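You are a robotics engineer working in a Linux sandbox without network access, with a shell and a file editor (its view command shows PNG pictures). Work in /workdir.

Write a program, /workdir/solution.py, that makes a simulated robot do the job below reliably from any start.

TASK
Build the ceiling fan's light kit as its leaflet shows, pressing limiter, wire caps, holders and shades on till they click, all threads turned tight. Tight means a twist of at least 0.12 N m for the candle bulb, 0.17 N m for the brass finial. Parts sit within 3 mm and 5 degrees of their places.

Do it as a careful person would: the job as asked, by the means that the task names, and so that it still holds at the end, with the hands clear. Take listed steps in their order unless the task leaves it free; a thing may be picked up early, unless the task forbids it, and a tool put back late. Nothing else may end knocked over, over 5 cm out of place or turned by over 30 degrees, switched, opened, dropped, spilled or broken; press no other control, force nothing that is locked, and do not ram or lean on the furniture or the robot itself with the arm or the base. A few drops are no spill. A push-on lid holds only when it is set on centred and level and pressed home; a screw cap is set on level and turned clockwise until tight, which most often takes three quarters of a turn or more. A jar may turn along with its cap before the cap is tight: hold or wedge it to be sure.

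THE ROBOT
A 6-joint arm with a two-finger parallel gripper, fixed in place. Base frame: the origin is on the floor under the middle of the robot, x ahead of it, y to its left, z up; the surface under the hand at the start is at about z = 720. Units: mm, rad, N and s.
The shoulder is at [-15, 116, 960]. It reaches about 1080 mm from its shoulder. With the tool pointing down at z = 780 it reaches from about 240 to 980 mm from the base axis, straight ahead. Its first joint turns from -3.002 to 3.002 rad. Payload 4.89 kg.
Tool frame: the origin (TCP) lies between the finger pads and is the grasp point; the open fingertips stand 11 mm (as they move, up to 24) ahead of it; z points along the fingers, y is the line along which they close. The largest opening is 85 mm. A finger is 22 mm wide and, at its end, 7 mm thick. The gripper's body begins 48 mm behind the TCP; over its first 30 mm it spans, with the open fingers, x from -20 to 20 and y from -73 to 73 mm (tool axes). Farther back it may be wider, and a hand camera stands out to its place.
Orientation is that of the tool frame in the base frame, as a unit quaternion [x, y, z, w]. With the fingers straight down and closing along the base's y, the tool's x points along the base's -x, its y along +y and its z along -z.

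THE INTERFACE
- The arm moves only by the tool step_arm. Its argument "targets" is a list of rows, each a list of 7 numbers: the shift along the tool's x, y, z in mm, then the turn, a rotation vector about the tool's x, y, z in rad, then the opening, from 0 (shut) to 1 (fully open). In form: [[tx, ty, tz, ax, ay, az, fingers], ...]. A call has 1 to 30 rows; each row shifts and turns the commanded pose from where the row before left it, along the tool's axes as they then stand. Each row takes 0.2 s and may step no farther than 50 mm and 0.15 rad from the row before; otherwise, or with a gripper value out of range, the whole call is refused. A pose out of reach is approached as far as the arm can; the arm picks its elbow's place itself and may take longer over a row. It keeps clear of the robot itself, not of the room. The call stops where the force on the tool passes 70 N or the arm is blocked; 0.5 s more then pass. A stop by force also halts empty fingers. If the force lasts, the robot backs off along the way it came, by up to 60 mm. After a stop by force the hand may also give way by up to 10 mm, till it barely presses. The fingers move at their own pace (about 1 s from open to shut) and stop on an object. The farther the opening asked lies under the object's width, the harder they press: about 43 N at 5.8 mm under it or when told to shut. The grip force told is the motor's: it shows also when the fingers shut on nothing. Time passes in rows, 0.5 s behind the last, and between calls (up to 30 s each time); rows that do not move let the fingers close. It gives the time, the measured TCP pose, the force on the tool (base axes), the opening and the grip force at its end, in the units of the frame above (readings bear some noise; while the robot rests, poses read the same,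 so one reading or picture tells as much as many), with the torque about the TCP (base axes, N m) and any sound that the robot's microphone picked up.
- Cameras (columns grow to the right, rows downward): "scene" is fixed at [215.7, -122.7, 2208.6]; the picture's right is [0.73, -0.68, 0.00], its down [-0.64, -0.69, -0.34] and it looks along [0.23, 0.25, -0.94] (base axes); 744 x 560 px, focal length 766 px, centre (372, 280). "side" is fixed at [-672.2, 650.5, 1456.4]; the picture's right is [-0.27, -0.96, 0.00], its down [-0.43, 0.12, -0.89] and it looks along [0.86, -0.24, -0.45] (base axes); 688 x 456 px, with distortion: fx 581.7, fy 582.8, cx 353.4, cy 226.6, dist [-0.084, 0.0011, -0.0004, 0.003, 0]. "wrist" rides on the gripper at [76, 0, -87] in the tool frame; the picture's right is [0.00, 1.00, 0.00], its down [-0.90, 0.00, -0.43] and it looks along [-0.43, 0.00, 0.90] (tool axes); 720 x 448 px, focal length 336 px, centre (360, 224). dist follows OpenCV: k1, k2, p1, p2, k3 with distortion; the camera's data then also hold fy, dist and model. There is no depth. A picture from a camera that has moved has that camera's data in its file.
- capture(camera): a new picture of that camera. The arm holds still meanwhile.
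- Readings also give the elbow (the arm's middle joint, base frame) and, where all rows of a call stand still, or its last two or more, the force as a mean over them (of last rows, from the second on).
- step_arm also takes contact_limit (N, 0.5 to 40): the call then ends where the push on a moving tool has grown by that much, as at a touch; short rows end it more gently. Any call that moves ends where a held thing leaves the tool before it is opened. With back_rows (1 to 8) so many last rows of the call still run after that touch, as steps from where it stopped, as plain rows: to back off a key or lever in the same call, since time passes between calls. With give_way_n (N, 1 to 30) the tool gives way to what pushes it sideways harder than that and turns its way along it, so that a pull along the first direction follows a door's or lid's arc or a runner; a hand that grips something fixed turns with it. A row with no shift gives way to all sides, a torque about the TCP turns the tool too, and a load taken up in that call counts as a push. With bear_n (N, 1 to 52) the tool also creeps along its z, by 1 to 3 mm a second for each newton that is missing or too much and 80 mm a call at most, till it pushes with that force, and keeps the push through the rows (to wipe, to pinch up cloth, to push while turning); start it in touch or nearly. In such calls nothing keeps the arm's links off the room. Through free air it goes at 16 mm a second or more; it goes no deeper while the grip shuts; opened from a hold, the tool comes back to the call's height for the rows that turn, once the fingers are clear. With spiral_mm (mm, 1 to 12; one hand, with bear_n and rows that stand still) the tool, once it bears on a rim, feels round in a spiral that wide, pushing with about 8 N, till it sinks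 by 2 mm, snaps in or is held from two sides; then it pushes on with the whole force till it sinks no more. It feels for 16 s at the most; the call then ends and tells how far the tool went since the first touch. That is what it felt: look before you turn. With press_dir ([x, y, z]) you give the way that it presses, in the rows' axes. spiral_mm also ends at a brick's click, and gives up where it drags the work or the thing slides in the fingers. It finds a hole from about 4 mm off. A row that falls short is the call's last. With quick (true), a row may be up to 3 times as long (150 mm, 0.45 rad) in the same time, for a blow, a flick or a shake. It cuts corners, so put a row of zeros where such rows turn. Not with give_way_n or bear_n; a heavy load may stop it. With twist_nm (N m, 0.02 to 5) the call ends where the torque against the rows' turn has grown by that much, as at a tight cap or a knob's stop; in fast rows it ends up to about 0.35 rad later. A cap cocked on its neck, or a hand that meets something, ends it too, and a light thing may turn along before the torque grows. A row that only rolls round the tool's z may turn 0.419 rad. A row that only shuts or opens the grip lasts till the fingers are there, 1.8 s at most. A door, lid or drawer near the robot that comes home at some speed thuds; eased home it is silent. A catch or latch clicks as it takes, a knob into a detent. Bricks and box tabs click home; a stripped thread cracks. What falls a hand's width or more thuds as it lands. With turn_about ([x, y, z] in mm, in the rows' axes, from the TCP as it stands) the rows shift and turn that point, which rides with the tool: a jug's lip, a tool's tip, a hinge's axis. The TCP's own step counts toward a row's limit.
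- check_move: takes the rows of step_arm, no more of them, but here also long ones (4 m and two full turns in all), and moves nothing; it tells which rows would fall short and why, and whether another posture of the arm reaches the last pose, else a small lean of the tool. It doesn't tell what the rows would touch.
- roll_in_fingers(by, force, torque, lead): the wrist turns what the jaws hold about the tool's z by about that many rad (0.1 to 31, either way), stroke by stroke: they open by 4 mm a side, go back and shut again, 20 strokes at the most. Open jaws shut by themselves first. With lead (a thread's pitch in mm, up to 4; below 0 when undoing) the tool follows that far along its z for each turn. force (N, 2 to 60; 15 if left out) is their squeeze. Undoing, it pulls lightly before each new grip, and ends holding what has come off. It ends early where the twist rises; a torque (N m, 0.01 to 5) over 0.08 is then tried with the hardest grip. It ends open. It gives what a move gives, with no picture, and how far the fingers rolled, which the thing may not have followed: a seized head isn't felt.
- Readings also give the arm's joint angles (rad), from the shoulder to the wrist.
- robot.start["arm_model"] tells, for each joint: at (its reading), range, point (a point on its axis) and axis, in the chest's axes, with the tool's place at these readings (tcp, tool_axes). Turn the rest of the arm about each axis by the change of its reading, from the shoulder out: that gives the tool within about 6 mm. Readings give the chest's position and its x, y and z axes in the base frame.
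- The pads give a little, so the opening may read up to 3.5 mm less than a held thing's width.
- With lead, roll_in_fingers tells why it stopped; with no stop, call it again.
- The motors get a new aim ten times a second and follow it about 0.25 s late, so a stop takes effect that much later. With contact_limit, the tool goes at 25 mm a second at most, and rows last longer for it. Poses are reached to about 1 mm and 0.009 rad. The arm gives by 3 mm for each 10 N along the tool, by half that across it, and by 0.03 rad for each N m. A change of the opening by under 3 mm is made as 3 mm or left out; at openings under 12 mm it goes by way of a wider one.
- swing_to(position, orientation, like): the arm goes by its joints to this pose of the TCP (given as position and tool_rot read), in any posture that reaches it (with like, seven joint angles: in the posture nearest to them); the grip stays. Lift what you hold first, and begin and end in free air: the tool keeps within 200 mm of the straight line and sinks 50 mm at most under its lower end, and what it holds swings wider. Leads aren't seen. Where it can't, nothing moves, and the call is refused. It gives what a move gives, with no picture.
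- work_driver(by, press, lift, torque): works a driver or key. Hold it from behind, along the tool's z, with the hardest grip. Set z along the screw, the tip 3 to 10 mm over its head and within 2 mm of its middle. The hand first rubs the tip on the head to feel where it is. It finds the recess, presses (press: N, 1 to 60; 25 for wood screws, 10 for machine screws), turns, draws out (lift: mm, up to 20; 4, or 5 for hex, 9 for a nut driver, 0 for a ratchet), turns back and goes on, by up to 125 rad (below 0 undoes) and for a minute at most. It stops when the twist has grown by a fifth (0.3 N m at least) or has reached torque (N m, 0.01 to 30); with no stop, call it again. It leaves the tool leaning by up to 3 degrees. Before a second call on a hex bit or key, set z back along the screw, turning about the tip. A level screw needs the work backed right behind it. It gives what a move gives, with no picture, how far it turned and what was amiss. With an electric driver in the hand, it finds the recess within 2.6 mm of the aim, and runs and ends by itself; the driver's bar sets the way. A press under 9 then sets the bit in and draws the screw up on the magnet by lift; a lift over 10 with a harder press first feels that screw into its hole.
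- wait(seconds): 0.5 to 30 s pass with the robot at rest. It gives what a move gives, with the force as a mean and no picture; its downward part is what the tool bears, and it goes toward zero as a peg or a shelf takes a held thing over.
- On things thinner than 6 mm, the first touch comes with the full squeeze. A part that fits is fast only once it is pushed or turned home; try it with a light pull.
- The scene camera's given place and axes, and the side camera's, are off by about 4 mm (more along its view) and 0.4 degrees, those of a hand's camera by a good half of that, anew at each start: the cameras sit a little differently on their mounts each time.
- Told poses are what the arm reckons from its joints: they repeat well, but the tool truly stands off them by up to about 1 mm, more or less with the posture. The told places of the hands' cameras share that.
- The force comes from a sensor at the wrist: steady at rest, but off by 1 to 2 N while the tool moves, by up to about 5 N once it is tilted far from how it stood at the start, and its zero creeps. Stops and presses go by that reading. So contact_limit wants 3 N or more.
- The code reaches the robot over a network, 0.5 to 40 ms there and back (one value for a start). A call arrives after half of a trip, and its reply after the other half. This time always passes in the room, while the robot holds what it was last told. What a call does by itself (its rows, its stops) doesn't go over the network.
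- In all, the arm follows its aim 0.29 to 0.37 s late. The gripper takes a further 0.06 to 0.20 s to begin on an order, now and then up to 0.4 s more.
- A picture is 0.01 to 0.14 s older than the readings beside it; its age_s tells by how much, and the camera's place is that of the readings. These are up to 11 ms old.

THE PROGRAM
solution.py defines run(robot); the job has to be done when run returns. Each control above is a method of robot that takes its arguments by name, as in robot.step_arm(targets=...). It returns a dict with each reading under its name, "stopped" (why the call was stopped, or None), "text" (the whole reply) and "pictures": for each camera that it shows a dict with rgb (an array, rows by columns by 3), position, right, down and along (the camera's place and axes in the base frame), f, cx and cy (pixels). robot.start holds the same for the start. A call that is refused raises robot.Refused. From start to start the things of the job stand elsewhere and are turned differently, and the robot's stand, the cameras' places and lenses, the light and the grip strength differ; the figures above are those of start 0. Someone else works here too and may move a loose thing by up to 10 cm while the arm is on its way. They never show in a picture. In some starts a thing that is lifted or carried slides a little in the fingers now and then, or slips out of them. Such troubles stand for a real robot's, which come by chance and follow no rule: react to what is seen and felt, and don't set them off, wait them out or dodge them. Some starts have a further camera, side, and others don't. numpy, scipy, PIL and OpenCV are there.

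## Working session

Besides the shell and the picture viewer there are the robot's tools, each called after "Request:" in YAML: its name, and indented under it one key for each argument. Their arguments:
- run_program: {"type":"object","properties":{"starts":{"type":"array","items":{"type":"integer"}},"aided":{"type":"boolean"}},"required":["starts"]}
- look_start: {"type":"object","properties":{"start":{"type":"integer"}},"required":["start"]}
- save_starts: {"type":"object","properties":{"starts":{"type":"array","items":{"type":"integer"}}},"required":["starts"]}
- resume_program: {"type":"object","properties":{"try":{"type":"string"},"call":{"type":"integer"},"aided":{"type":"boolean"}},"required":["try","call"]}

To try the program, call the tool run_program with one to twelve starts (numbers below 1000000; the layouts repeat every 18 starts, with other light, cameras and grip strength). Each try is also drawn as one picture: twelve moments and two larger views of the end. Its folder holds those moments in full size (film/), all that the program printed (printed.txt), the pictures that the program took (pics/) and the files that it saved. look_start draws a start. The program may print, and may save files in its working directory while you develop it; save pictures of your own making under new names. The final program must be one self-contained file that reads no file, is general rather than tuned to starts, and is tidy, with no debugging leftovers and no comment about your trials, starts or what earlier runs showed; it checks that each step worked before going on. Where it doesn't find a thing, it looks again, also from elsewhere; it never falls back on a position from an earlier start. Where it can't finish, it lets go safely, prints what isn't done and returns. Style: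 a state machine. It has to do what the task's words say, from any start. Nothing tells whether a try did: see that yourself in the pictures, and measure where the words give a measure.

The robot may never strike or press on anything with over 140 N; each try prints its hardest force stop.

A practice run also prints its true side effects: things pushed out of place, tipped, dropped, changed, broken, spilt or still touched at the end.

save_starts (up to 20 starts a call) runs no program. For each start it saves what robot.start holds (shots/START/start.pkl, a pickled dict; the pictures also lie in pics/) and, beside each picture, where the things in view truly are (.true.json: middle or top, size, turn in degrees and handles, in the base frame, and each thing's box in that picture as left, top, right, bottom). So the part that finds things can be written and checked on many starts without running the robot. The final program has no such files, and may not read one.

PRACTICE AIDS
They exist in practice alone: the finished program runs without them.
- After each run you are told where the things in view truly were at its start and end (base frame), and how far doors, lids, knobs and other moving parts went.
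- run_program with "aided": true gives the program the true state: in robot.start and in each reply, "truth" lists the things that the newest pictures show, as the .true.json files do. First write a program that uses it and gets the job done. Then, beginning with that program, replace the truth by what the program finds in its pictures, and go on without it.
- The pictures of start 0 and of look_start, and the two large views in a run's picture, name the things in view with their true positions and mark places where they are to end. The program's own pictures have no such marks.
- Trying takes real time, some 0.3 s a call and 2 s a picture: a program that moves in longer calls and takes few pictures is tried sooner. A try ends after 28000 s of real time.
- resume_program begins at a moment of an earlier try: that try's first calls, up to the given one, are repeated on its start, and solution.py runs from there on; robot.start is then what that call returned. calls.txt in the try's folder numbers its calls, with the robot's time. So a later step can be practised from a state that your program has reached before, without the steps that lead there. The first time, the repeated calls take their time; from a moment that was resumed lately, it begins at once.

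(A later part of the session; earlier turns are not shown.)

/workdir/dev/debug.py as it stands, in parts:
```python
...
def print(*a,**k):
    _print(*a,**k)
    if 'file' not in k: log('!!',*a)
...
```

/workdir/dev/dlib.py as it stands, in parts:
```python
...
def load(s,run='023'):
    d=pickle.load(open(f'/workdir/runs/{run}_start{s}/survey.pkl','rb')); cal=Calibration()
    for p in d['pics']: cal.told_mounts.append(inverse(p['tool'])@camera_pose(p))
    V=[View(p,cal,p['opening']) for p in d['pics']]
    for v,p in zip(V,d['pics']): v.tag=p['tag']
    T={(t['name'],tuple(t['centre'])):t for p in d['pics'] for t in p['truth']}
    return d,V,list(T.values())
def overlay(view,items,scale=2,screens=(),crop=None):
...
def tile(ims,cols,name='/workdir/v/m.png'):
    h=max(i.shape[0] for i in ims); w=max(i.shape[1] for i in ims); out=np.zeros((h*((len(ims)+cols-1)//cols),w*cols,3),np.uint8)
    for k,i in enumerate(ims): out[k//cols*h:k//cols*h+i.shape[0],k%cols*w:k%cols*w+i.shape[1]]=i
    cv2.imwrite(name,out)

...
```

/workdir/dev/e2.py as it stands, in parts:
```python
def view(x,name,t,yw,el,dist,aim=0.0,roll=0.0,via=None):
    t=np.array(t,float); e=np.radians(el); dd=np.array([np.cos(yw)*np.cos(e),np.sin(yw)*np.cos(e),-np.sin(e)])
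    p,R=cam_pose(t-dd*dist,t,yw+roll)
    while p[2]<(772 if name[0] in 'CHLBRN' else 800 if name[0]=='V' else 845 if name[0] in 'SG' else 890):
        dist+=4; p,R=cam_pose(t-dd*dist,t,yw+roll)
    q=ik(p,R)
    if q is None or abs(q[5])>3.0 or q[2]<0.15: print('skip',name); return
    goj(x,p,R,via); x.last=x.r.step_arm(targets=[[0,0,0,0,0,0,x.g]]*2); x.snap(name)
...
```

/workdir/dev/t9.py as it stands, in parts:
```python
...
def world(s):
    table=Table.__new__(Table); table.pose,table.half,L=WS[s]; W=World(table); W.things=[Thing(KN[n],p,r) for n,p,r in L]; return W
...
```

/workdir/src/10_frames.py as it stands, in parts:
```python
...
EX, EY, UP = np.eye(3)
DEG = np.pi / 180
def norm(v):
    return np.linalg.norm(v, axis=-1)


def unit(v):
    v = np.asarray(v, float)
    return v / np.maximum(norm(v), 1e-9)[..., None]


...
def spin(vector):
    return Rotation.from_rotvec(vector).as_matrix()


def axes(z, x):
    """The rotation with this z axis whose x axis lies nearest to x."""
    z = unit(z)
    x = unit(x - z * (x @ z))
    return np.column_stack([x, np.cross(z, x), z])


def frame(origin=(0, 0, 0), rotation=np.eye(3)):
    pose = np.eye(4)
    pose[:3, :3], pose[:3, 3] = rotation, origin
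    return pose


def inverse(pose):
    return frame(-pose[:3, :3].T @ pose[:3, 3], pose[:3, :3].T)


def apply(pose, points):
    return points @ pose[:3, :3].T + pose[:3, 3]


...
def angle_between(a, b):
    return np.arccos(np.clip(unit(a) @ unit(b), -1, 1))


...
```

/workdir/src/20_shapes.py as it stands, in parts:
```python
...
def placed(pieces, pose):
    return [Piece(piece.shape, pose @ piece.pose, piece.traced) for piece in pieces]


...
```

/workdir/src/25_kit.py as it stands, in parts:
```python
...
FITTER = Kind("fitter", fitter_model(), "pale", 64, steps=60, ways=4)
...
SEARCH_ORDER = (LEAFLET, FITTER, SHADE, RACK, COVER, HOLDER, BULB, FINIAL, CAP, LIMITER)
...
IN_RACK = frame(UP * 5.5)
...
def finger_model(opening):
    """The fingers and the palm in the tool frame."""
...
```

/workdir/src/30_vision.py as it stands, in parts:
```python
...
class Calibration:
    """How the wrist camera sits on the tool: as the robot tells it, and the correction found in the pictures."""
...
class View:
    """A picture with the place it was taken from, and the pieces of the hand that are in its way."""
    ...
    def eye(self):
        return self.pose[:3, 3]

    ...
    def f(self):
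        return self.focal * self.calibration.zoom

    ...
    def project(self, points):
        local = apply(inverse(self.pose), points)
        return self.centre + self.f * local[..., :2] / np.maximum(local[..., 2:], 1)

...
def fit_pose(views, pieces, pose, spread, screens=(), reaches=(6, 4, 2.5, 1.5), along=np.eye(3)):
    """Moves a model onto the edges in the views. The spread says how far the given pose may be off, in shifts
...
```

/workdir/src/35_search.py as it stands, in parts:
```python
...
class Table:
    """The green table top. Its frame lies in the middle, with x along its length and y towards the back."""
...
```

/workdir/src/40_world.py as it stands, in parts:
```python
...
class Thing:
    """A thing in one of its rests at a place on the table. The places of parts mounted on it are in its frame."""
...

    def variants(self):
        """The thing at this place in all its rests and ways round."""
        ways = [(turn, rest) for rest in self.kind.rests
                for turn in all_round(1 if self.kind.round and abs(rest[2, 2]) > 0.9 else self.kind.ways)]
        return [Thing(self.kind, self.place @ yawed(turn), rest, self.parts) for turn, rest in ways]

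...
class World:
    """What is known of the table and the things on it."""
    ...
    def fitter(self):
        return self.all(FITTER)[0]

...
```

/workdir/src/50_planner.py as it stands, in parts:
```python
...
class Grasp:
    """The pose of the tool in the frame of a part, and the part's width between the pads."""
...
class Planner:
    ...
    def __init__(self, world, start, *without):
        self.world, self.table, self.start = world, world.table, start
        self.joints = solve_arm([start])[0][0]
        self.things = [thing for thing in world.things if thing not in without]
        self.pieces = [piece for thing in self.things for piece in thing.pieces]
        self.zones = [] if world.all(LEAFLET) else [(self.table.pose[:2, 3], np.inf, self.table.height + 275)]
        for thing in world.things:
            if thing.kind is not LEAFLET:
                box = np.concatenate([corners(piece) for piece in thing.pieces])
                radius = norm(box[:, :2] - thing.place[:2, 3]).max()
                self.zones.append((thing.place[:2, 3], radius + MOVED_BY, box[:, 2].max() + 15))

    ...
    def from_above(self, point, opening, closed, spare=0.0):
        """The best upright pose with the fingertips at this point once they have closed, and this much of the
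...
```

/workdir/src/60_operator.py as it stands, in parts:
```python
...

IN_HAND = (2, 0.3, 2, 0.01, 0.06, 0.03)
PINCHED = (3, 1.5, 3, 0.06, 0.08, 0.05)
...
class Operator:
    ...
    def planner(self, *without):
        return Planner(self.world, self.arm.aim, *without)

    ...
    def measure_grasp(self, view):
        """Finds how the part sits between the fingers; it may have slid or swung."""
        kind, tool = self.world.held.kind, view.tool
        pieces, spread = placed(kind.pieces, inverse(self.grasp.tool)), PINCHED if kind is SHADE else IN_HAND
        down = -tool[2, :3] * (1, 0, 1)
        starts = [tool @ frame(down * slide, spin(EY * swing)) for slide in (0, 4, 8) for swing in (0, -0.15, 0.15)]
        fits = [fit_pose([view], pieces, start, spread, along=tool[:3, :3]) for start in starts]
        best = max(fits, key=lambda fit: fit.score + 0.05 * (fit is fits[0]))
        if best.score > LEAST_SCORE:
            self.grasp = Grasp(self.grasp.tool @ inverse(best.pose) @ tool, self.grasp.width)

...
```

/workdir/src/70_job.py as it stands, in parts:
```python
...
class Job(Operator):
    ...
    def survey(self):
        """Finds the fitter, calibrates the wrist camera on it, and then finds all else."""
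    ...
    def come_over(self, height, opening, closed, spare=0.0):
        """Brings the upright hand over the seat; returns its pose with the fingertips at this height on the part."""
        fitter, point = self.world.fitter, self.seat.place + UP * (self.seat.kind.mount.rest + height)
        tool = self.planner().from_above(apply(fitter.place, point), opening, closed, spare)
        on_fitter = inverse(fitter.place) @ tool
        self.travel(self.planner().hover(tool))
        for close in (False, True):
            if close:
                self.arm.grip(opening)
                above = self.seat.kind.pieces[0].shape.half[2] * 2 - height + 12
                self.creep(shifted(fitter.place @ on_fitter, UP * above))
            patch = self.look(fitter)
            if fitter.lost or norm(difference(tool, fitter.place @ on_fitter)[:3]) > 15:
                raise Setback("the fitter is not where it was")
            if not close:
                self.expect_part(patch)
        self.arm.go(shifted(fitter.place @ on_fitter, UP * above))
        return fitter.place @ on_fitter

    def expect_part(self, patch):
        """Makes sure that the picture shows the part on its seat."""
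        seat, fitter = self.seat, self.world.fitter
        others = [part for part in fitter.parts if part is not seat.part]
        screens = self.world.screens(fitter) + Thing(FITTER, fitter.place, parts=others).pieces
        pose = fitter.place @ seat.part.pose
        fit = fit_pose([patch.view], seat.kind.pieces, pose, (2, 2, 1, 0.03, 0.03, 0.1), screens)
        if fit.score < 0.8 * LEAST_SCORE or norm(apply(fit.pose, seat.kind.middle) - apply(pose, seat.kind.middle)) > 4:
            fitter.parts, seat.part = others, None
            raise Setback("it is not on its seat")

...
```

```bash
cd /workdir; cat dev/debug.py build.sh dev/dlib.py; ls runs/024_start0 runs/024_start0/*/ | head -120; cat runs/024_start0/calls.txt | tail -20
```

```text
# ======== dev only
import pickle,time as _time,os
np.set_printoptions(precision=1,suppress=True,linewidth=200)
LOG=open('log.txt','w'); _T0=_time.time(); CUR={'n':0,'job':None,'calls':0}
def log(*a):
    j=CUR['job']; print(f"[{j.arm.reading.get('time',0):.0f}s c{CUR['calls']} p{CUR['n']}]" if j else '',*a,file=LOG,flush=True)
def d6(c): return np.array2string(np.r_[c[:3],c[3:]/DEG])
def snapshot(j):
    th=lambda t:dict(kind=t.kind.name,place=t.place,rest=t.rest,parts=[th(p) for p in t.parts],seen=t.seen_from,lost=t.lost)
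    w=j.world
    return dict(table=(w.table.pose,w.table.half),things=[th(t) for t in w.things],held=w.held and th(w.held),grasp=j.grasp and (j.grasp.tool,j.grasp.width),cal=dict(vars(j.calibration),told_mounts=[j.calibration.told_mount]),
                seats=[(s.kind.name,s.place,s.part is not None,s.fast) for s in j.seats],aim=j.arm.aim,width=j.arm.width)
def restore(j,d):
    KN={k.name:k for k in SEARCH_ORDER}
    def th(t):
        k=KN[t['kind']]; r=next((r for r in list(k.rests)+[IN_RACK] if np.allclose(r,t['rest'])),t['rest'])
        return Thing(k,t['place'],r,[th(p) for p in t['parts']],t['seen'],t['lost'])
    w=j.world; w.table.pose,w.table.half=d['table']; w.things=[th(t) for t in d['things']]; vars(j.calibration).update(d['cal']); w.held=d['held'] and th(d['held']); j.grasp=d['grasp'] and Grasp(*d['grasp'])
    j.seats=[Seat(KN[n],p,None,f) for n,p,h,f in d['seats']]
    for s,(n,p,h,f) in zip(j.seats,d['seats']):
        if h: s.part=next(q for q in w.fitter.parts if q.kind is s.kind and norm(q.place[:2,3]-p[:2])<1)
class Spy:
    def __init__(s,r): s.r=r; s.start=r.start; s.Refused=r.Refused
    def __getattr__(s,name):
        def call(**k):
            r=getattr(s.r,name)(**k); CUR['calls']+=1
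            if name!='capture' and (r.get('stopped') or 'heard' in r['text'] or name=='roll_in_fingers' or 'bear_n' in k):
                extra=[l for l in r['text'].split('\n') if not l.startswith(('time','position','tool_rot','force','wrist_torque','opening','grip_force','joint angles','elbow','chest','joints allow','truth','mean force'))]
                log('  ',name,{a:b for a,b in k.items() if a not in('targets','press_dir')},r['position'],'F',r['force'],'o',r['opening'],' | '.join(extra).replace("the commanded pose now lies on the row's line, as far along as the tool got",'')[:260])
            if name=='capture': CUR['pic']=r['pictures']['wrist']; CUR['truth']=r.get('truth')
            return r
        return call
def wrap(cls,name,after=None,before=None):
    f=getattr(cls,name)
    def g(self,*a,**k):
        b=before(self,*a,**k) if before else None
        r=f(self,*a,**k)
        if after: after(self,r,b,*a,**k)
        return r
    g.__name__=name; setattr(cls,name,g)
def _state(name):
    def before(j):
        log(name.upper(),j.seat.kind.name,f'real {_time.time()-_T0:.0f}s')
        if name=='choose': pickle.dump(snapshot(j),open(f"state_{CUR['calls']}.pkl",'wb'))
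    wrap(Job,name,before=before)
for _n in 'survey search choose fetch carry park insert snap screw check recover give_up inspect'.split(): _state(_n)
wrap(Job,'choose',after=lambda j,r,b:r.__name__=='fetch' and log('   plan',j.part.kind.name,j.part.middle,j.goal,'w',round(j.grasp.width),'lean',round(angle_between((j.part.pose@j.grasp.tool)[:3,2],-UP)/DEG)))
def _pic(j,view,b):
    os.makedirs('d',exist_ok=True); CUR['n']+=1; p=dict(CUR['pic']); p['rgb']=cv2.imencode('.png',p['rgb'])[1]
    pickle.dump(dict(pic=p,tool=j.arm.pose,opening=j.arm.opening,truth=CUR['truth'],state=snapshot(j),before=b),open(f"d/{CUR['n']:03d}.pkl",'wb'))
wrap(Operator,'picture',after=_pic,before=lambda j:j.grasp and j.grasp.tool)
_fit=fit_pose; FITS=[]
def fit_pose(*a,**k):
    f=_fit(*a,**k); FITS.append(f); return f
def _mg(j,r,old,view):
    t=view.tool; a,b=inverse(old),inverse(j.grasp.tool)
    log('   in hand: origin moved (tool axes)',d6(difference(a,b)),'scores',np.array([f.score*100 for f in FITS]).round(),FITS[0].count)
wrap(Operator,'measure_grasp',before=lambda j,v:(FITS.clear(),j.grasp.tool)[1],after=_mg)
def _rv(w,r,old,view,wanted=None):
    if wanted in old: log('   saw',wanted.kind.name,'LOST' if wanted.lost else d6(difference(old[wanted][0],wanted.place)),getattr(wanted,'_s',''))
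    for t in w.things:
        if t not in old: log('   NEW',t.kind.name,t.middle)
        elif t is not wanted and (t.lost!=old[t][2] or norm(t.middle-old[t][1])>6): log('   other',t.kind.name,'LOST' if t.lost else 'moved',old[t][1],t.middle,getattr(t,'_s',''))
wrap(World,'review',before=lambda w,v,wanted=None:{t:(t.place,t.middle,t.lost) for t in w.things},after=_rv)
def _ms(w,r,b,guesses,patches,screens):
    f=max(FITS,key=lambda f:f.score); guesses[0]._s=f'score {f.score:.2f} n{f.count}'
wrap(World,'measure',before=lambda *a:FITS.clear(),after=_ms)
wrap(Operator,'feel',after=lambda j,r,b,*a,**k:log('   feel short',round(r,1),'F',j.arm.reading['force']))
wrap(Operator,'twist',after=lambda j,r,b:log('   twist',round(r,3)))
_ep=Job.expect_part
def _expect(j,patch):
    FITS.clear(); pose=j.world.fitter.place@j.seat.part.pose
    try: _ep(j,patch)
    finally: log('   part',d6(difference(pose,FITS[0].pose)),round(FITS[0].score,2),FITS[0].count)
Job.expect_part=_expect
_print=print
def print(*a,**k):
    _print(*a,**k)
    if 'file' not in k: log('!!',*a)
RESUME=None
def run(robot):
    start=robot.start
    if RESUME:
        d=pickle.loads(RESUME); j=Job.__new__(Job); j.robot=Spy(robot); j.arm=Arm(j.robot); j.calibration=Calibration(); j.world=World(Table.__new__(Table)); j.grasp=None
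        j.seat=Seat(FITTER,np.zeros(3)); j.part=j.goal=j.seat_pose=None; j.clicks=j.jams=0; restore(j,d); j.arm.aim=d['aim']; j.survey=j.choose; CUR['calls']=RESUME_CALL
    else: j=Job(Spy(robot))
    CUR['job']=j; j.run(); log('END real',round(_time.time()-_T0))
#!/bin/bash
# build.sh            -> final program
# build.sh dev [state.pkl] [extra.py] -> with logging (and a saved state to resume from)
cd /workdir; cat src/*.py > solution.py
if [ "$1" = dev ]; then
  cat dev/debug.py >> solution.py
  if [ -n "$2" ] && [ "$2" != - ]; then python3 -c "
import sys,re; f=sys.argv[1]; print('RESUME='+repr(open(f,'rb').read())); print('RESUME_CALL='+re.search(r'state_(\d+)',f).group(1))" $2 >> solution.py; fi
  if [ -n "$3" ]; then cat $3 >> solution.py; fi
fi
python3 -m py_compile solution.py && wc -l solution.py
import pickle,glob,sys,time,os
for f in sorted(glob.glob('/workdir/src/[1-9]*.py')): exec(compile(open(f).read(),f,'exec'))
def load(s,run='023'):
    d=pickle.load(open(f'/workdir/runs/{run}_start{s}/survey.pkl','rb')); cal=Calibration()
    for p in d['pics']: cal.told_mounts.append(inverse(p['tool'])@camera_pose(p))
    V=[View(p,cal,p['opening']) for p in d['pics']]
    for v,p in zip(V,d['pics']): v.tag=p['tag']
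    T={(t['name'],tuple(t['centre'])):t for p in d['pics'] for t in p['truth']}
    return d,V,list(T.values())
def overlay(view,items,scale=2,screens=(),crop=None):
    im=cv2.resize(view.rgb[...,::-1],None,fx=scale,fy=scale,interpolation=cv2.INTER_CUBIC)
    for pieces,pose in items:
        t=Trace(view,pieces,pose,screens)
        if not len(t): continue
        px,n=t.drawn(pose); o,w=t.match(pose,2.0); g=w*np.exp(-(o/0.9)**2)
        for q,a in zip(px,g): cv2.circle(im,tuple(np.round((q+0.5)*scale*4-2).astype(int)),4,(0,255,0) if a>0.4 else (0,0,255),-1,cv2.LINE_AA,2)
    if crop is not None: im=im[crop[1]*scale:crop[3]*scale,crop[0]*scale:crop[2]*scale]
    return im
def tile(ims,cols,name='/workdir/v/m.png'):
    h=max(i.shape[0] for i in ims); w=max(i.shape[1] for i in ims); out=np.zeros((h*((len(ims)+cols-1)//cols),w*cols,3),np.uint8)
    for k,i in enumerate(ims): out[k//cols*h:k//cols*h+i.shape[0],k%cols*w:k%cols*w+i.shape[1]]=i
    cv2.imwrite(name,out)

np.set_printoptions(precision=2,suppress=True,linewidth=160)
NAMES={'fan light fitter':FITTER,'hub cover':COVER,'shade holder':HOLDER,'candle bulb':BULB,'glass shade':SHADE,'wire cap':CAP}
def loadcal(s):
    d,V,T=load(s); c=V[0].calibration; c.correction,c.zoom,P=pickle.load(open('/workdir/dev/cals.pkl','rb'))[s]
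    table=Table(View(d['scene'])); table.pose[2,3]=P[2,3]
    A=[]
    for v in V[:10]:
        g=table.grid(20).reshape(-1,3); g=g[v.shows(g)]; A.append(chroma(v.sample(v.smooth,v.project(g)[None])[0]))
    c.table_tint=np.median(np.concatenate(A),0)
    return d,V,T,table,P
runs/024_start0:
calls.txt
d
film
film.png
log.txt
pics
printed.txt
solution.py
state_36.pkl
state_61.pkl
state_62.pkl

runs/024_start0/d/:
001.pkl
002.pkl
003.pkl
004.pkl
005.pkl
006.pkl
007.pkl
008.pkl
009.pkl
010.pkl
011.pkl
012.pkl
013.pkl
014.pkl
015.pkl
016.pkl
017.pkl
018.pkl
019.pkl
020.pkl
021.pkl

runs/024_start0/film/:
00_0s.png
01_13s.png
02_19s.png
03_31s.png
04_47s.png
05_56s.png
06_73s.png
07_83s.png
08_100s.png
09_112s.png
10_118s.png
11_125s.png

runs/024_start0/pics/:
000_scene.json
000_scene.png
000_side.json
000_side.png
000_wrist.json
000_wrist.png
002_wrist.json
002_wrist.png
005_wrist.json
005_wrist.png
007_wrist.json
007_wrist.png
010_wrist.json
010_wrist.png
012_wrist.json
012_wrist.png
015_wrist.json
015_wrist.png
017_wrist.json
017_wrist.png
020_wrist.json
020_wrist.png
022_wrist.json
022_wrist.png
025_wrist.json
025_wrist.png
028_wrist.json
028_wrist.png
030_wrist.json
030_wrist.png
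033_wrist.json
033_wrist.png
035_wrist.json
035_wrist.png
041_wrist.json
041_wrist.png
043_wrist.json
043_wrist.png
046_wrist.json
046_wrist.png
049_wrist.json
049_wrist.png
052_wrist.json
052_wrist.png
060_wrist.json
060_wrist.png
064_wrist.json
064_wrist.png
43 91.0 s step_arm
44 92.4 s step_arm
45 94.2 s step_arm
46 99.9 s step_arm
47 99.9 s capture
48 101.6 s step_arm
49 105.3 s step_arm
50 105.3 s capture
51 106.8 s step_arm
52 109.0 s step_arm
53 110.2 s step_arm
54 111.8 s step_arm
55 113.4 s step_arm
56 115.0 s step_arm
57 116.6 s step_arm
58 118.2 s step_arm
59 119.4 s step_arm
60 120.9 s step_arm
61 122.7 s step_arm
62 124.5 s step_arm
```

```bash
cd /workdir; cat > dev/rl.py <<'EOF'
exec(open('/workdir/dev/dlib.py').read())
KN={k.name:k for k in SEARCH_ORDER}
def th(t):
    k=KN[t['kind']]; r=next((r for r in list(k.rests)+[IN_RACK] if np.allclose(r,t['rest'])),t['rest'])
    return Thing(k,t['place'],r,[th(p) for p in t['parts']],t['seen'],t['lost'])
def world_of(s):
    w=World(Table.__new__(Table)); w.table.pose,w.table.half=s['table']; w.things=[th(t) for t in s['things']]; w.held=s['held'] and th(s['held']); return w
def pic(run,n):
    run=glob.glob(f'/workdir/runs/{run}*')[0]
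    d=pickle.load(open(f'{run}/d/{n:03d}.pkl','rb')); s=d['state']; cal=Calibration(); vars(cal).update(s['cal'])
    p=dict(d['pic']); p['rgb']=cv2.imdecode(p['rgb'],-1); v=View(p,cal,d['opening']); w=world_of(s)
    g=s['grasp'] and Grasp(*s['grasp']); return v,w,g,d
def zoomed(v,items,centre,half=60,scale=4,screens=()):
    c=np.round(v.project(centre)).astype(int); x0,y0=np.clip(c-half,0,v.size-2*half)
    crop=(x0,y0,x0+2*half,y0+2*half)
    return overlay(v,items,scale,screens,crop)
EOF
cat > dev/t11.py <<'EOF'
exec(open('/workdir/dev/rl.py').read())
ims=[]
for n in (20,21):
    v,w,g,d=pic('024',n); k=w.held.kind
    for tool in (d['before'],g.tool):
        pose=v.tool@inverse(tool); ims.append(zoomed(v,[(k.pieces,pose)],apply(pose,k.middle),55,4))
    ims.append(zoomed(v,[],apply(pose,k.middle),55,4))
tile(ims,3)
EOF
python3 dev/t11.py
```

```text
(no output)
```

View /workdir/v/m.png

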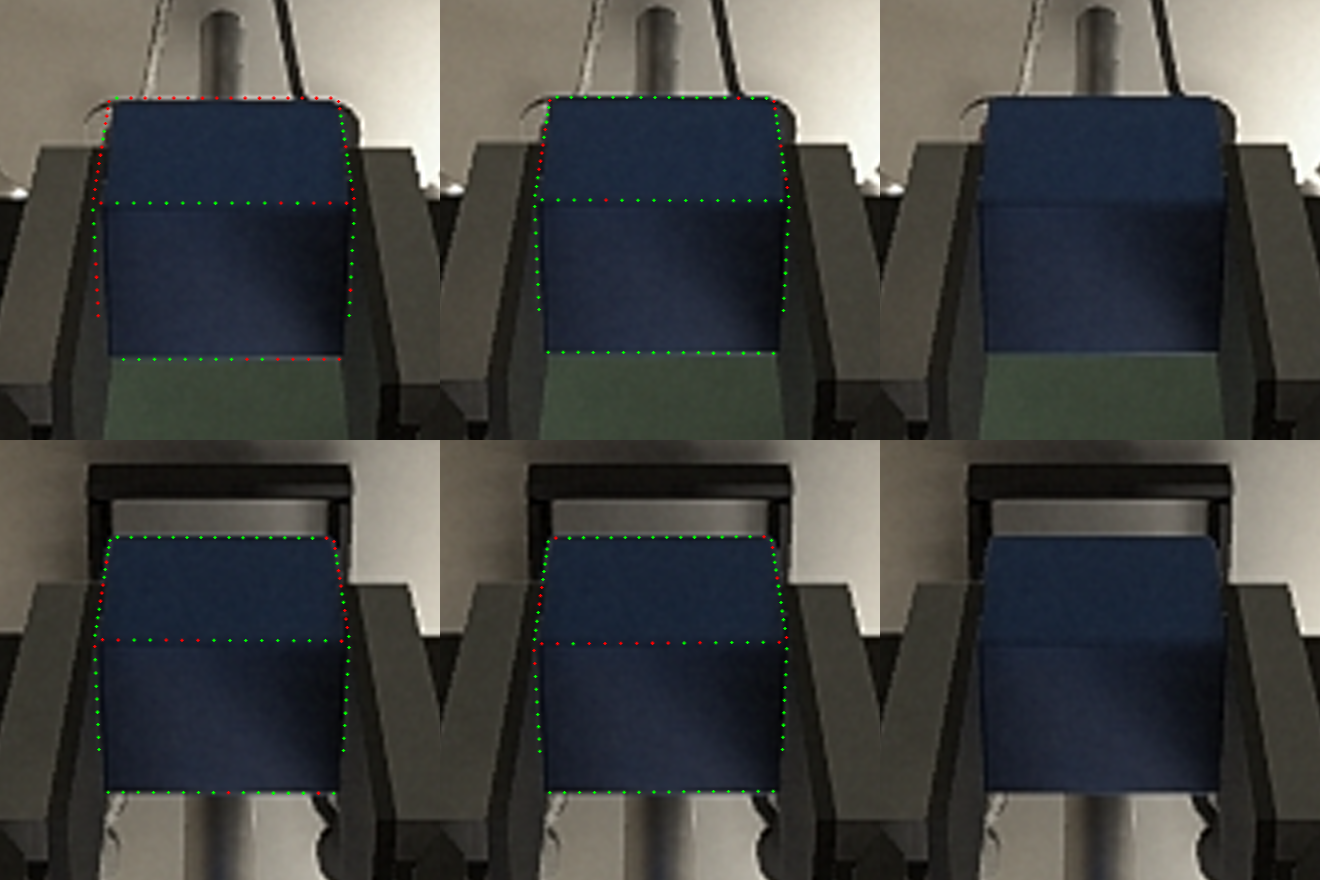

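```bash
cd /workdir; python3 - <<'EOF'
import re
def sub(f,a,b,n=1):
    s=open(f).read(); assert s.count(a)>=1,(f,a); open(f,'w').write(s.replace(a,b) if n==0 else s.replace(a,b,n))
sub('src/40_world.py','''    def variants(self):''','''    def without(self, *parts):
        return Thing(self.kind, self.place, self.rest, [part for part in self.parts if part not in parts])

    def variants(self):''')
sub('src/50_planner.py','''        self.things = [thing for thing in world.things if thing not in without]
        self.pieces = [piece for thing in self.things for piece in thing.pieces]
''','''        self.pieces = [piece for thing in world.things if thing not in without for piece in thing.without(*without).pieces]
''')
sub('src/70_job.py','tool = self.planner().from_above(','tool = self.planner(self.seat.part).from_above(')
sub('src/70_job.py','''        others = [part for part in fitter.parts if part is not seat.part]
        screens = self.world.screens(fitter) + Thing(FITTER, fitter.place, parts=others).pieces
''','''        screens = self.world.screens(fitter) + fitter.without(seat.part).pieces
''')
sub('src/70_job.py','''            fitter.parts, seat.part = others, None
''','''            fitter.parts.remove(seat.part)
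            seat.part = None
''')
sub('src/60_operator.py','IN_HAND = (2, 0.3, 2, 0.01, 0.06, 0.03)','IN_HAND = (0.15, 0.3, 3, 0.01, 0.04, 0.03)')
sub('src/60_operator.py','''        down = -tool[2, :3] * (1, 0, 1)
        starts = [tool @ frame(down * slide, spin(EY * swing)) for slide in (0, 4, 8) for swing in (0, -0.15, 0.15)]
        fits = [fit_pose([view], pieces, start, spread, along=tool[:3, :3]) for start in starts]
''','''        down = unit(-tool[2, :3] * (1, 0, 1))
        along = tool[:3, :3] @ axes(down, np.cross(EY, down))
        pads = placed(finger_model(self.arm.opening - 2.5), tool)
        starts = [tool @ frame(down * slide, spin(EY * swing)) for slide in (0, 4, 8) for swing in (0, -0.15, 0.15)]
        fits = [fit_pose([view], pieces, start, spread, pads, along=along) for start in starts]
''')
EOF
python3 - <<'EOF'
import pickle
d=pickle.load(open('/workdir/runs/023_start1/survey.pkl','rb'))
for t in d['pics'][3]['truth'][:6]: print(t)
EOF
grep -n "self.things" src/50_planner.py
```

```text
{'name': 'fan light fitter', 'centre': [602.0, 127.0, 791.0], 'size': [196.0, 196.0, 142.0], 'yaw': -43.0, 'tilt': 0, 'foot_top_z': [720.0, 862.0]}
{'name': 'hub cover', 'centre': [861.0, -58.0, 747.0], 'size': [94.0, 94.0, 54.0], 'yaw': -45.0, 'tilt': 0, 'foot_top_z': [720.0, 774.0], 'handles': [[861.0, -58.0, 768.0]]}
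{'name': 'shade holder', 'centre': [619.0, -102.0, 730.0], 'size': [59.0, 59.0, 20.0], 'yaw': -61.0, 'tilt': 0, 'foot_top_z': [720.0, 740.0]}
{'name': 'candle bulb', 'centre': [775.0, -23.0, 736.0], 'size': [35.0, 35.0, 95.0], 'yaw': -122.0, 'tilt': 94, 'foot_top_z': [710.0, 763.0]}
{'name': 'glass shade', 'centre': [410.0, 512.0, 768.0], 'size': [108.0, 108.0, 96.0], 'yaw': 180.0, 'tilt': 0, 'foot_top_z': [720.0, 816.0], 'handles': [[410.0, 559.0, 808.0]]}
{'name': 'shade holder', 'centre': [943.0, -165.0, 730.0], 'size': [59.0, 59.0, 20.0], 'yaw': 133.0, 'tilt': 0, 'foot_top_z': [720.0, 740.0]}
```

```bash
cd /workdir; python3 - <<'EOF'
def sub(f,a,b,n=1):
    s=open(f).read(); assert s.count(a)>=1,(f,a); open(f,'w').write(s.replace(a,b) if n==0 else s.replace(a,b,n))
sub('dev/debug.py',"""def _mg(j,r,old,view):
    t=view.tool; a,b=inverse(old),inverse(j.grasp.tool)
""","""TN={'fitter':'fan light fitter','cover':'hub cover','holder':'shade holder','bulb':'candle bulb','shade':'glass shade','wire cap':'wire cap'}
def vs_truth(kind,pose,R=np.eye(3)):
    m=apply(pose,kind.middle); c=[t for t in CUR.get('truth') or [] if t['name']==TN.get(kind.name)]
    if not c: return ''
    t=min(c,key=lambda t:norm(t['centre']-m)); return f"truth-est {(t['centre']-m)@R} tilt {t['tilt']}/{angle_between(pose[:3,2],UP)/DEG:.0f}"
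def _mg(j,r,old,view):
    t=view.tool; a,b=inverse(old),inverse(j.grasp.tool)
""")
sub('dev/debug.py',"np.array([f.score*100 for f in FITS]).round(),FITS[0].count)","np.array([f.score*100 for f in FITS]).round().astype(int),FITS[0].count,vs_truth(j.world.held.kind,t@b,t[:3,:3]))")
sub('dev/debug.py',"getattr(wanted,'_s',''))","getattr(wanted,'_s',''),vs_truth(wanted.kind,wanted.pose))")
sub('dev/debug.py',"round(FITS[0].score,2),FITS[0].count)","round(FITS[0].score,2),FITS[0].count,vs_truth(j.seat.kind,pose))")
EOF
./build.sh dev runs/024_start0/state_36.pkl; sed -n 33,38p runs/024_start0/calls.txt
```

```text
1939 solution.py
33 67.1 s step_arm
34 67.1 s capture
35 72.8 s step_arm
36 72.8 s capture
37 83.2 s step_arm
38 83.2 s capture
```

```bash
cd /workdir; python3 - <<'EOF'
def sub(f,a,b,n=1):
    s=open(f).read(); assert s.count(a)>=1,(f,a); open(f,'w').write(s.replace(a,b) if n==0 else s.replace(a,b,n))
sub('dev/debug.py',"r=getattr(s.r,name)(**k); CUR['calls']+=1\n","r=getattr(s.r,name)(**k); CUR['calls']+=1\n            if name=='step_arm': CUR['move']=CUR['calls']\n")
sub('dev/debug.py',"""f"state_{CUR['calls']}.pkl\"""","""f"state_{CUR['move']}.pkl\"""")
sub('dev/debug.py',"CUR['calls']=RESUME_CALL","CUR['calls']=CUR['move']=RESUME_CALL")
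EOF
cp runs/024_start0/state_36.pkl runs/024_start0/state_35.pkl; ./build.sh dev runs/024_start0/state_35.pkl
```

```text
1940 solution.py
```

Request:
resume_program:
  try: "024_start0"
  call: 35
  aided: true

```text
start 0: the program ran to its end; ended at 152 s after 37 calls; force stops 0; side effects: none; picture: runs/025_start0/film.png
truly, at the start (base frame, mm): fan light fitter middle [511.0, 313.0, 791.0], turned -49.0 degrees; hub cover middle [853.0, 213.0, 747.0], turned 170.0 degrees; shade holder middle [558.0, 105.0, 730.0], turned -49.0 degrees; candle bulb middle [645.0, 464.0, 738.0], turned 163.0 degrees; glass shade middle [304.0, 694.0, 768.0], turned -138.0 degrees; shade holder middle [609.0, -7.0, 730.0], turned -41.0 degrees; candle bulb middle [649.0, 213.0, 738.0], turned 171.0 degrees; glass shade middle [414.0, 591.0, 768.0], turned 175.0 degrees; shade holder middle [858.0, -130.0, 730.0], turned -92.0 degrees; candle bulb middle [759.0, 275.0, 738.0], turned 9.0 degrees; glass shade middle [330.0, 449.0, 768.0], turned -42.0 degrees; shade holder middle [888.0, 43.0, 730.0], turned 15.0 degrees; candle bulb middle [684.0, 15.0, 738.0], turned 127.0 degrees; glass shade middle [216.0, 565.0, 768.0], turned 152.0 degrees; wire cap middle [409.0, 211.0, 727.0], turned 26.0 degrees; wire cap middle [441.0, 189.0, 727.0], turned 64.0 degrees
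truly, at the end (base frame, mm): fan light fitter middle [511.0, 317.0, 791.0], turned -47.0 degrees; hub cover middle [853.0, 213.0, 747.0], turned 170.0 degrees; shade holder middle [558.0, 105.0, 730.0], turned -49.0 degrees; candle bulb middle [645.0, 464.0, 738.0], turned 163.0 degrees; glass shade middle [304.0, 694.0, 768.0], turned -138.0 degrees; shade holder middle [609.0, -7.0, 730.0], turned -41.0 degrees; candle bulb middle [649.0, 213.0, 738.0], turned 171.0 degrees; glass shade middle [414.0, 591.0, 768.0], turned 175.0 degrees; shade holder middle [858.0, -130.0, 730.0], turned -92.0 degrees; candle bulb middle [759.0, 275.0, 738.0], turned 9.0 degrees; glass shade middle [330.0, 449.0, 768.0], turned -42.0 degrees; shade holder middle [888.0, 43.0, 730.0], turned 15.0 degrees; candle bulb middle [684.0, 15.0, 738.0], turned 127.0 degrees; glass shade middle [216.0, 565.0, 768.0], turned 152.0 degrees; wire cap middle [409.0, 211.0, 727.0], turned 26.0 degrees; wire cap middle [441.0, 189.0, 727.0], turned 64.0 degrees
limiter: it stays 3 mm over its seat
limiter: the fitter is not where it was
limiter: there is no room for the hand
limiter: there is no room for the hand
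limiter: there is no room for the hand
limiter: there is no room for the hand
limiter: there is no room for the hand
limiter: there is no room for the hand
limiter: there is no room for the hand
Not done: limiter, wire cap, wire cap, cover, finial, holder, holder, holder, holder, bulb, bulb, bulb, bulb, shade, shade, shade, shade
```

```bash
cd /workdir; cut -c1-260 runs/025_start0/log.txt | head -60; ls runs/025_start0/d
```

```text
[73s c35 p0] CHOOSE fitter real 36s
[73s c35 p0]    plan limiter [715.4 -70.9 731.1] seat w 24 lean 0
[73s c35 p0] FETCH limiter real 36s
[78s c37 p1]    saw limiter [ 0.5  0.  -0.3 -0.1 -0.   1.1] score 0.73 n74 
[81s c40 p2]    saw limiter [-0.1  0.2  0.1 -0.  -0.  -0.7] score 0.74 n81 
[86s c42 p2]    feel short -0.4 F [-0.1, 0.2, 0.4]
[89s c44 p2] CARRY limiter real 47s
[94s c46 p2]    in hand: origin moved (tool axes) [-0.7  0.1  0.8 -0.1 -1.1  0.4] scores [64 31 58 63 63  3  5 63  4] 50 
[94s c46 p3]    saw fitter [ 0.  -0.1 -0.3 -0.1 -0.1 -0. ] score 0.71 n622 truth-est [-1.4 -0.  -0.9] tilt 0/0
[100s c48 p3] INSERT limiter real 56s
[100s c49 p3]    in hand: origin moved (tool axes) [-0.  -0.   0.1  0.  -0.1 -0.3] scores [67 28 46 67 61 36 43 59 29] 50 
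[100s c49 p4]    saw fitter [-0.5  0.5  0.1  0.1 -0.  -0. ] score 0.69 n714 truth-est [-0.9 -0.4 -1. ] tilt 0/0
[101s c51 p4]    step_arm {'contact_limit': 4} [528.1, 294.9, 832.3] F [-0.5, 0.3, 0.2] o 24.1 stopped in row 8: the force on the tool changed by as much as was asked; 
[105s c52 p4]    feel short 5.8 F [-0.1, 0.3, 0.0]
[105s c52 p4] !! limiter: it stays 3 mm over its seat
[105s c52 p4] RECOVER limiter real 61s
[107s c53 p4] CARRY limiter real 62s
[108s c55 p4]    in hand: origin moved (tool axes) [-0.1  0.1  0.1 -0.  -0.1 -0.1] scores [64 20 61 64 65  8  9 62  6] 50 
[108s c55 p5]    saw fitter [ 0.1 -0.5 -0.1 -0.2  0.1  0. ] score 0.71 n580 truth-est [-1.1 -0.2 -1. ] tilt 0/0
[113s c57 p5] INSERT limiter real 68s
[113s c58 p5]    in hand: origin moved (tool axes) [ 0.1 -0.  -0.   0.   0.1 -0.1] scores [67 27 52 66 62 34 41 60 37] 50 
[113s c58 p6]    saw fitter [-0.1  0.1 -0.   0.2 -0.1 -0. ] score 0.68 n712 truth-est [-0.9 -0.  -1. ] tilt 0/0
[115s c60 p6]    step_arm {'contact_limit': 4} [528.8, 293.8, 833.7] F [0.2, 0.1, 0.3] o 24.1 stopped in row 7: the force on the tool changed by as much as was asked; 
[118s c61 p6]    feel short 7.2 F [0.1, 0.1, 0.1]
[118s c62 p6]    step_arm {'bear_n': 9, 'spiral_mm': 4} [528.0, 300.5, 828.8] F [-8.1, 0.9, 9.8] o 24.1 the tool went since the first touch: [-1.1, 6.5, -4.7]
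[136s c64 p6]    step_arm {'bear_n': 24} [528.4, 300.3, 828.8] F [-8.4, 0.0, 23.3] o 24.1 
[138s c65 p6]    step_arm {'bear_n': 32} [528.1, 300.2, 827.6] F [-13.0, -1.2, 29.4] o 24.1 heard: snap
[144s c68 p6] CHECK limiter real 100s
[145s c70 p7]    saw fitter LOST score 0.31 n954 truth-est [-0.9  4.  -1. ] tilt 0/0
[145s c70 p7] !! limiter: the fitter is not where it was
[145s c70 p7] RECOVER limiter real 102s
[145s c70 p7] CHOOSE limiter real 102s
[145s c70 p7] SEARCH limiter real 102s
[152s c72 p8]    other fitter moved [511.9 313.  792. ] [512.6 317.4 792.7] score 0.31 n954
[152s c72 p8] CHOOSE limiter real 106s
[152s c72 p8] SNAP limiter real 106s
[152s c72 p8] !! limiter: there is no room for the hand
[152s c72 p8] RECOVER limiter real 106s
[152s c72 p8] CHOOSE limiter real 106s
[152s c72 p8] SNAP limiter real 106s
[152s c72 p8] !! limiter: there is no room for the hand
[152s c72 p8] RECOVER limiter real 107s
[152s c72 p8] CHOOSE limiter real 107s
[152s c72 p8] SNAP limiter real 107s
[152s c72 p8] !! limiter: there is no room for the hand
[152s c72 p8] RECOVER limiter real 107s
[152s c72 p8] CHOOSE limiter real 107s
[152s c72 p8] SNAP limiter real 107s
[152s c72 p8] !! limiter: there is no room for the hand
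[152s c72 p8] RECOVER limiter real 107s
[152s c72 p8] CHOOSE limiter real 107s
[152s c72 p8] SNAP limiter real 107s
[152s c72 p8] !! limiter: there is no room for the hand
[152s c72 p8] RECOVER limiter real 107s
[152s c72 p8] CHOOSE limiter real 107s
[152s c72 p8] SNAP limiter real 107s
[152s c72 p8] !! limiter: there is no room for the hand
[152s c72 p8] RECOVER limiter real 107s
[152s c72 p8] CHOOSE limiter real 107s
[152s c72 p8] SNAP limiter real 107s
001.pkl
002.pkl
003.pkl
004.pkl
005.pkl
006.pkl
007.pkl
008.pkl
```

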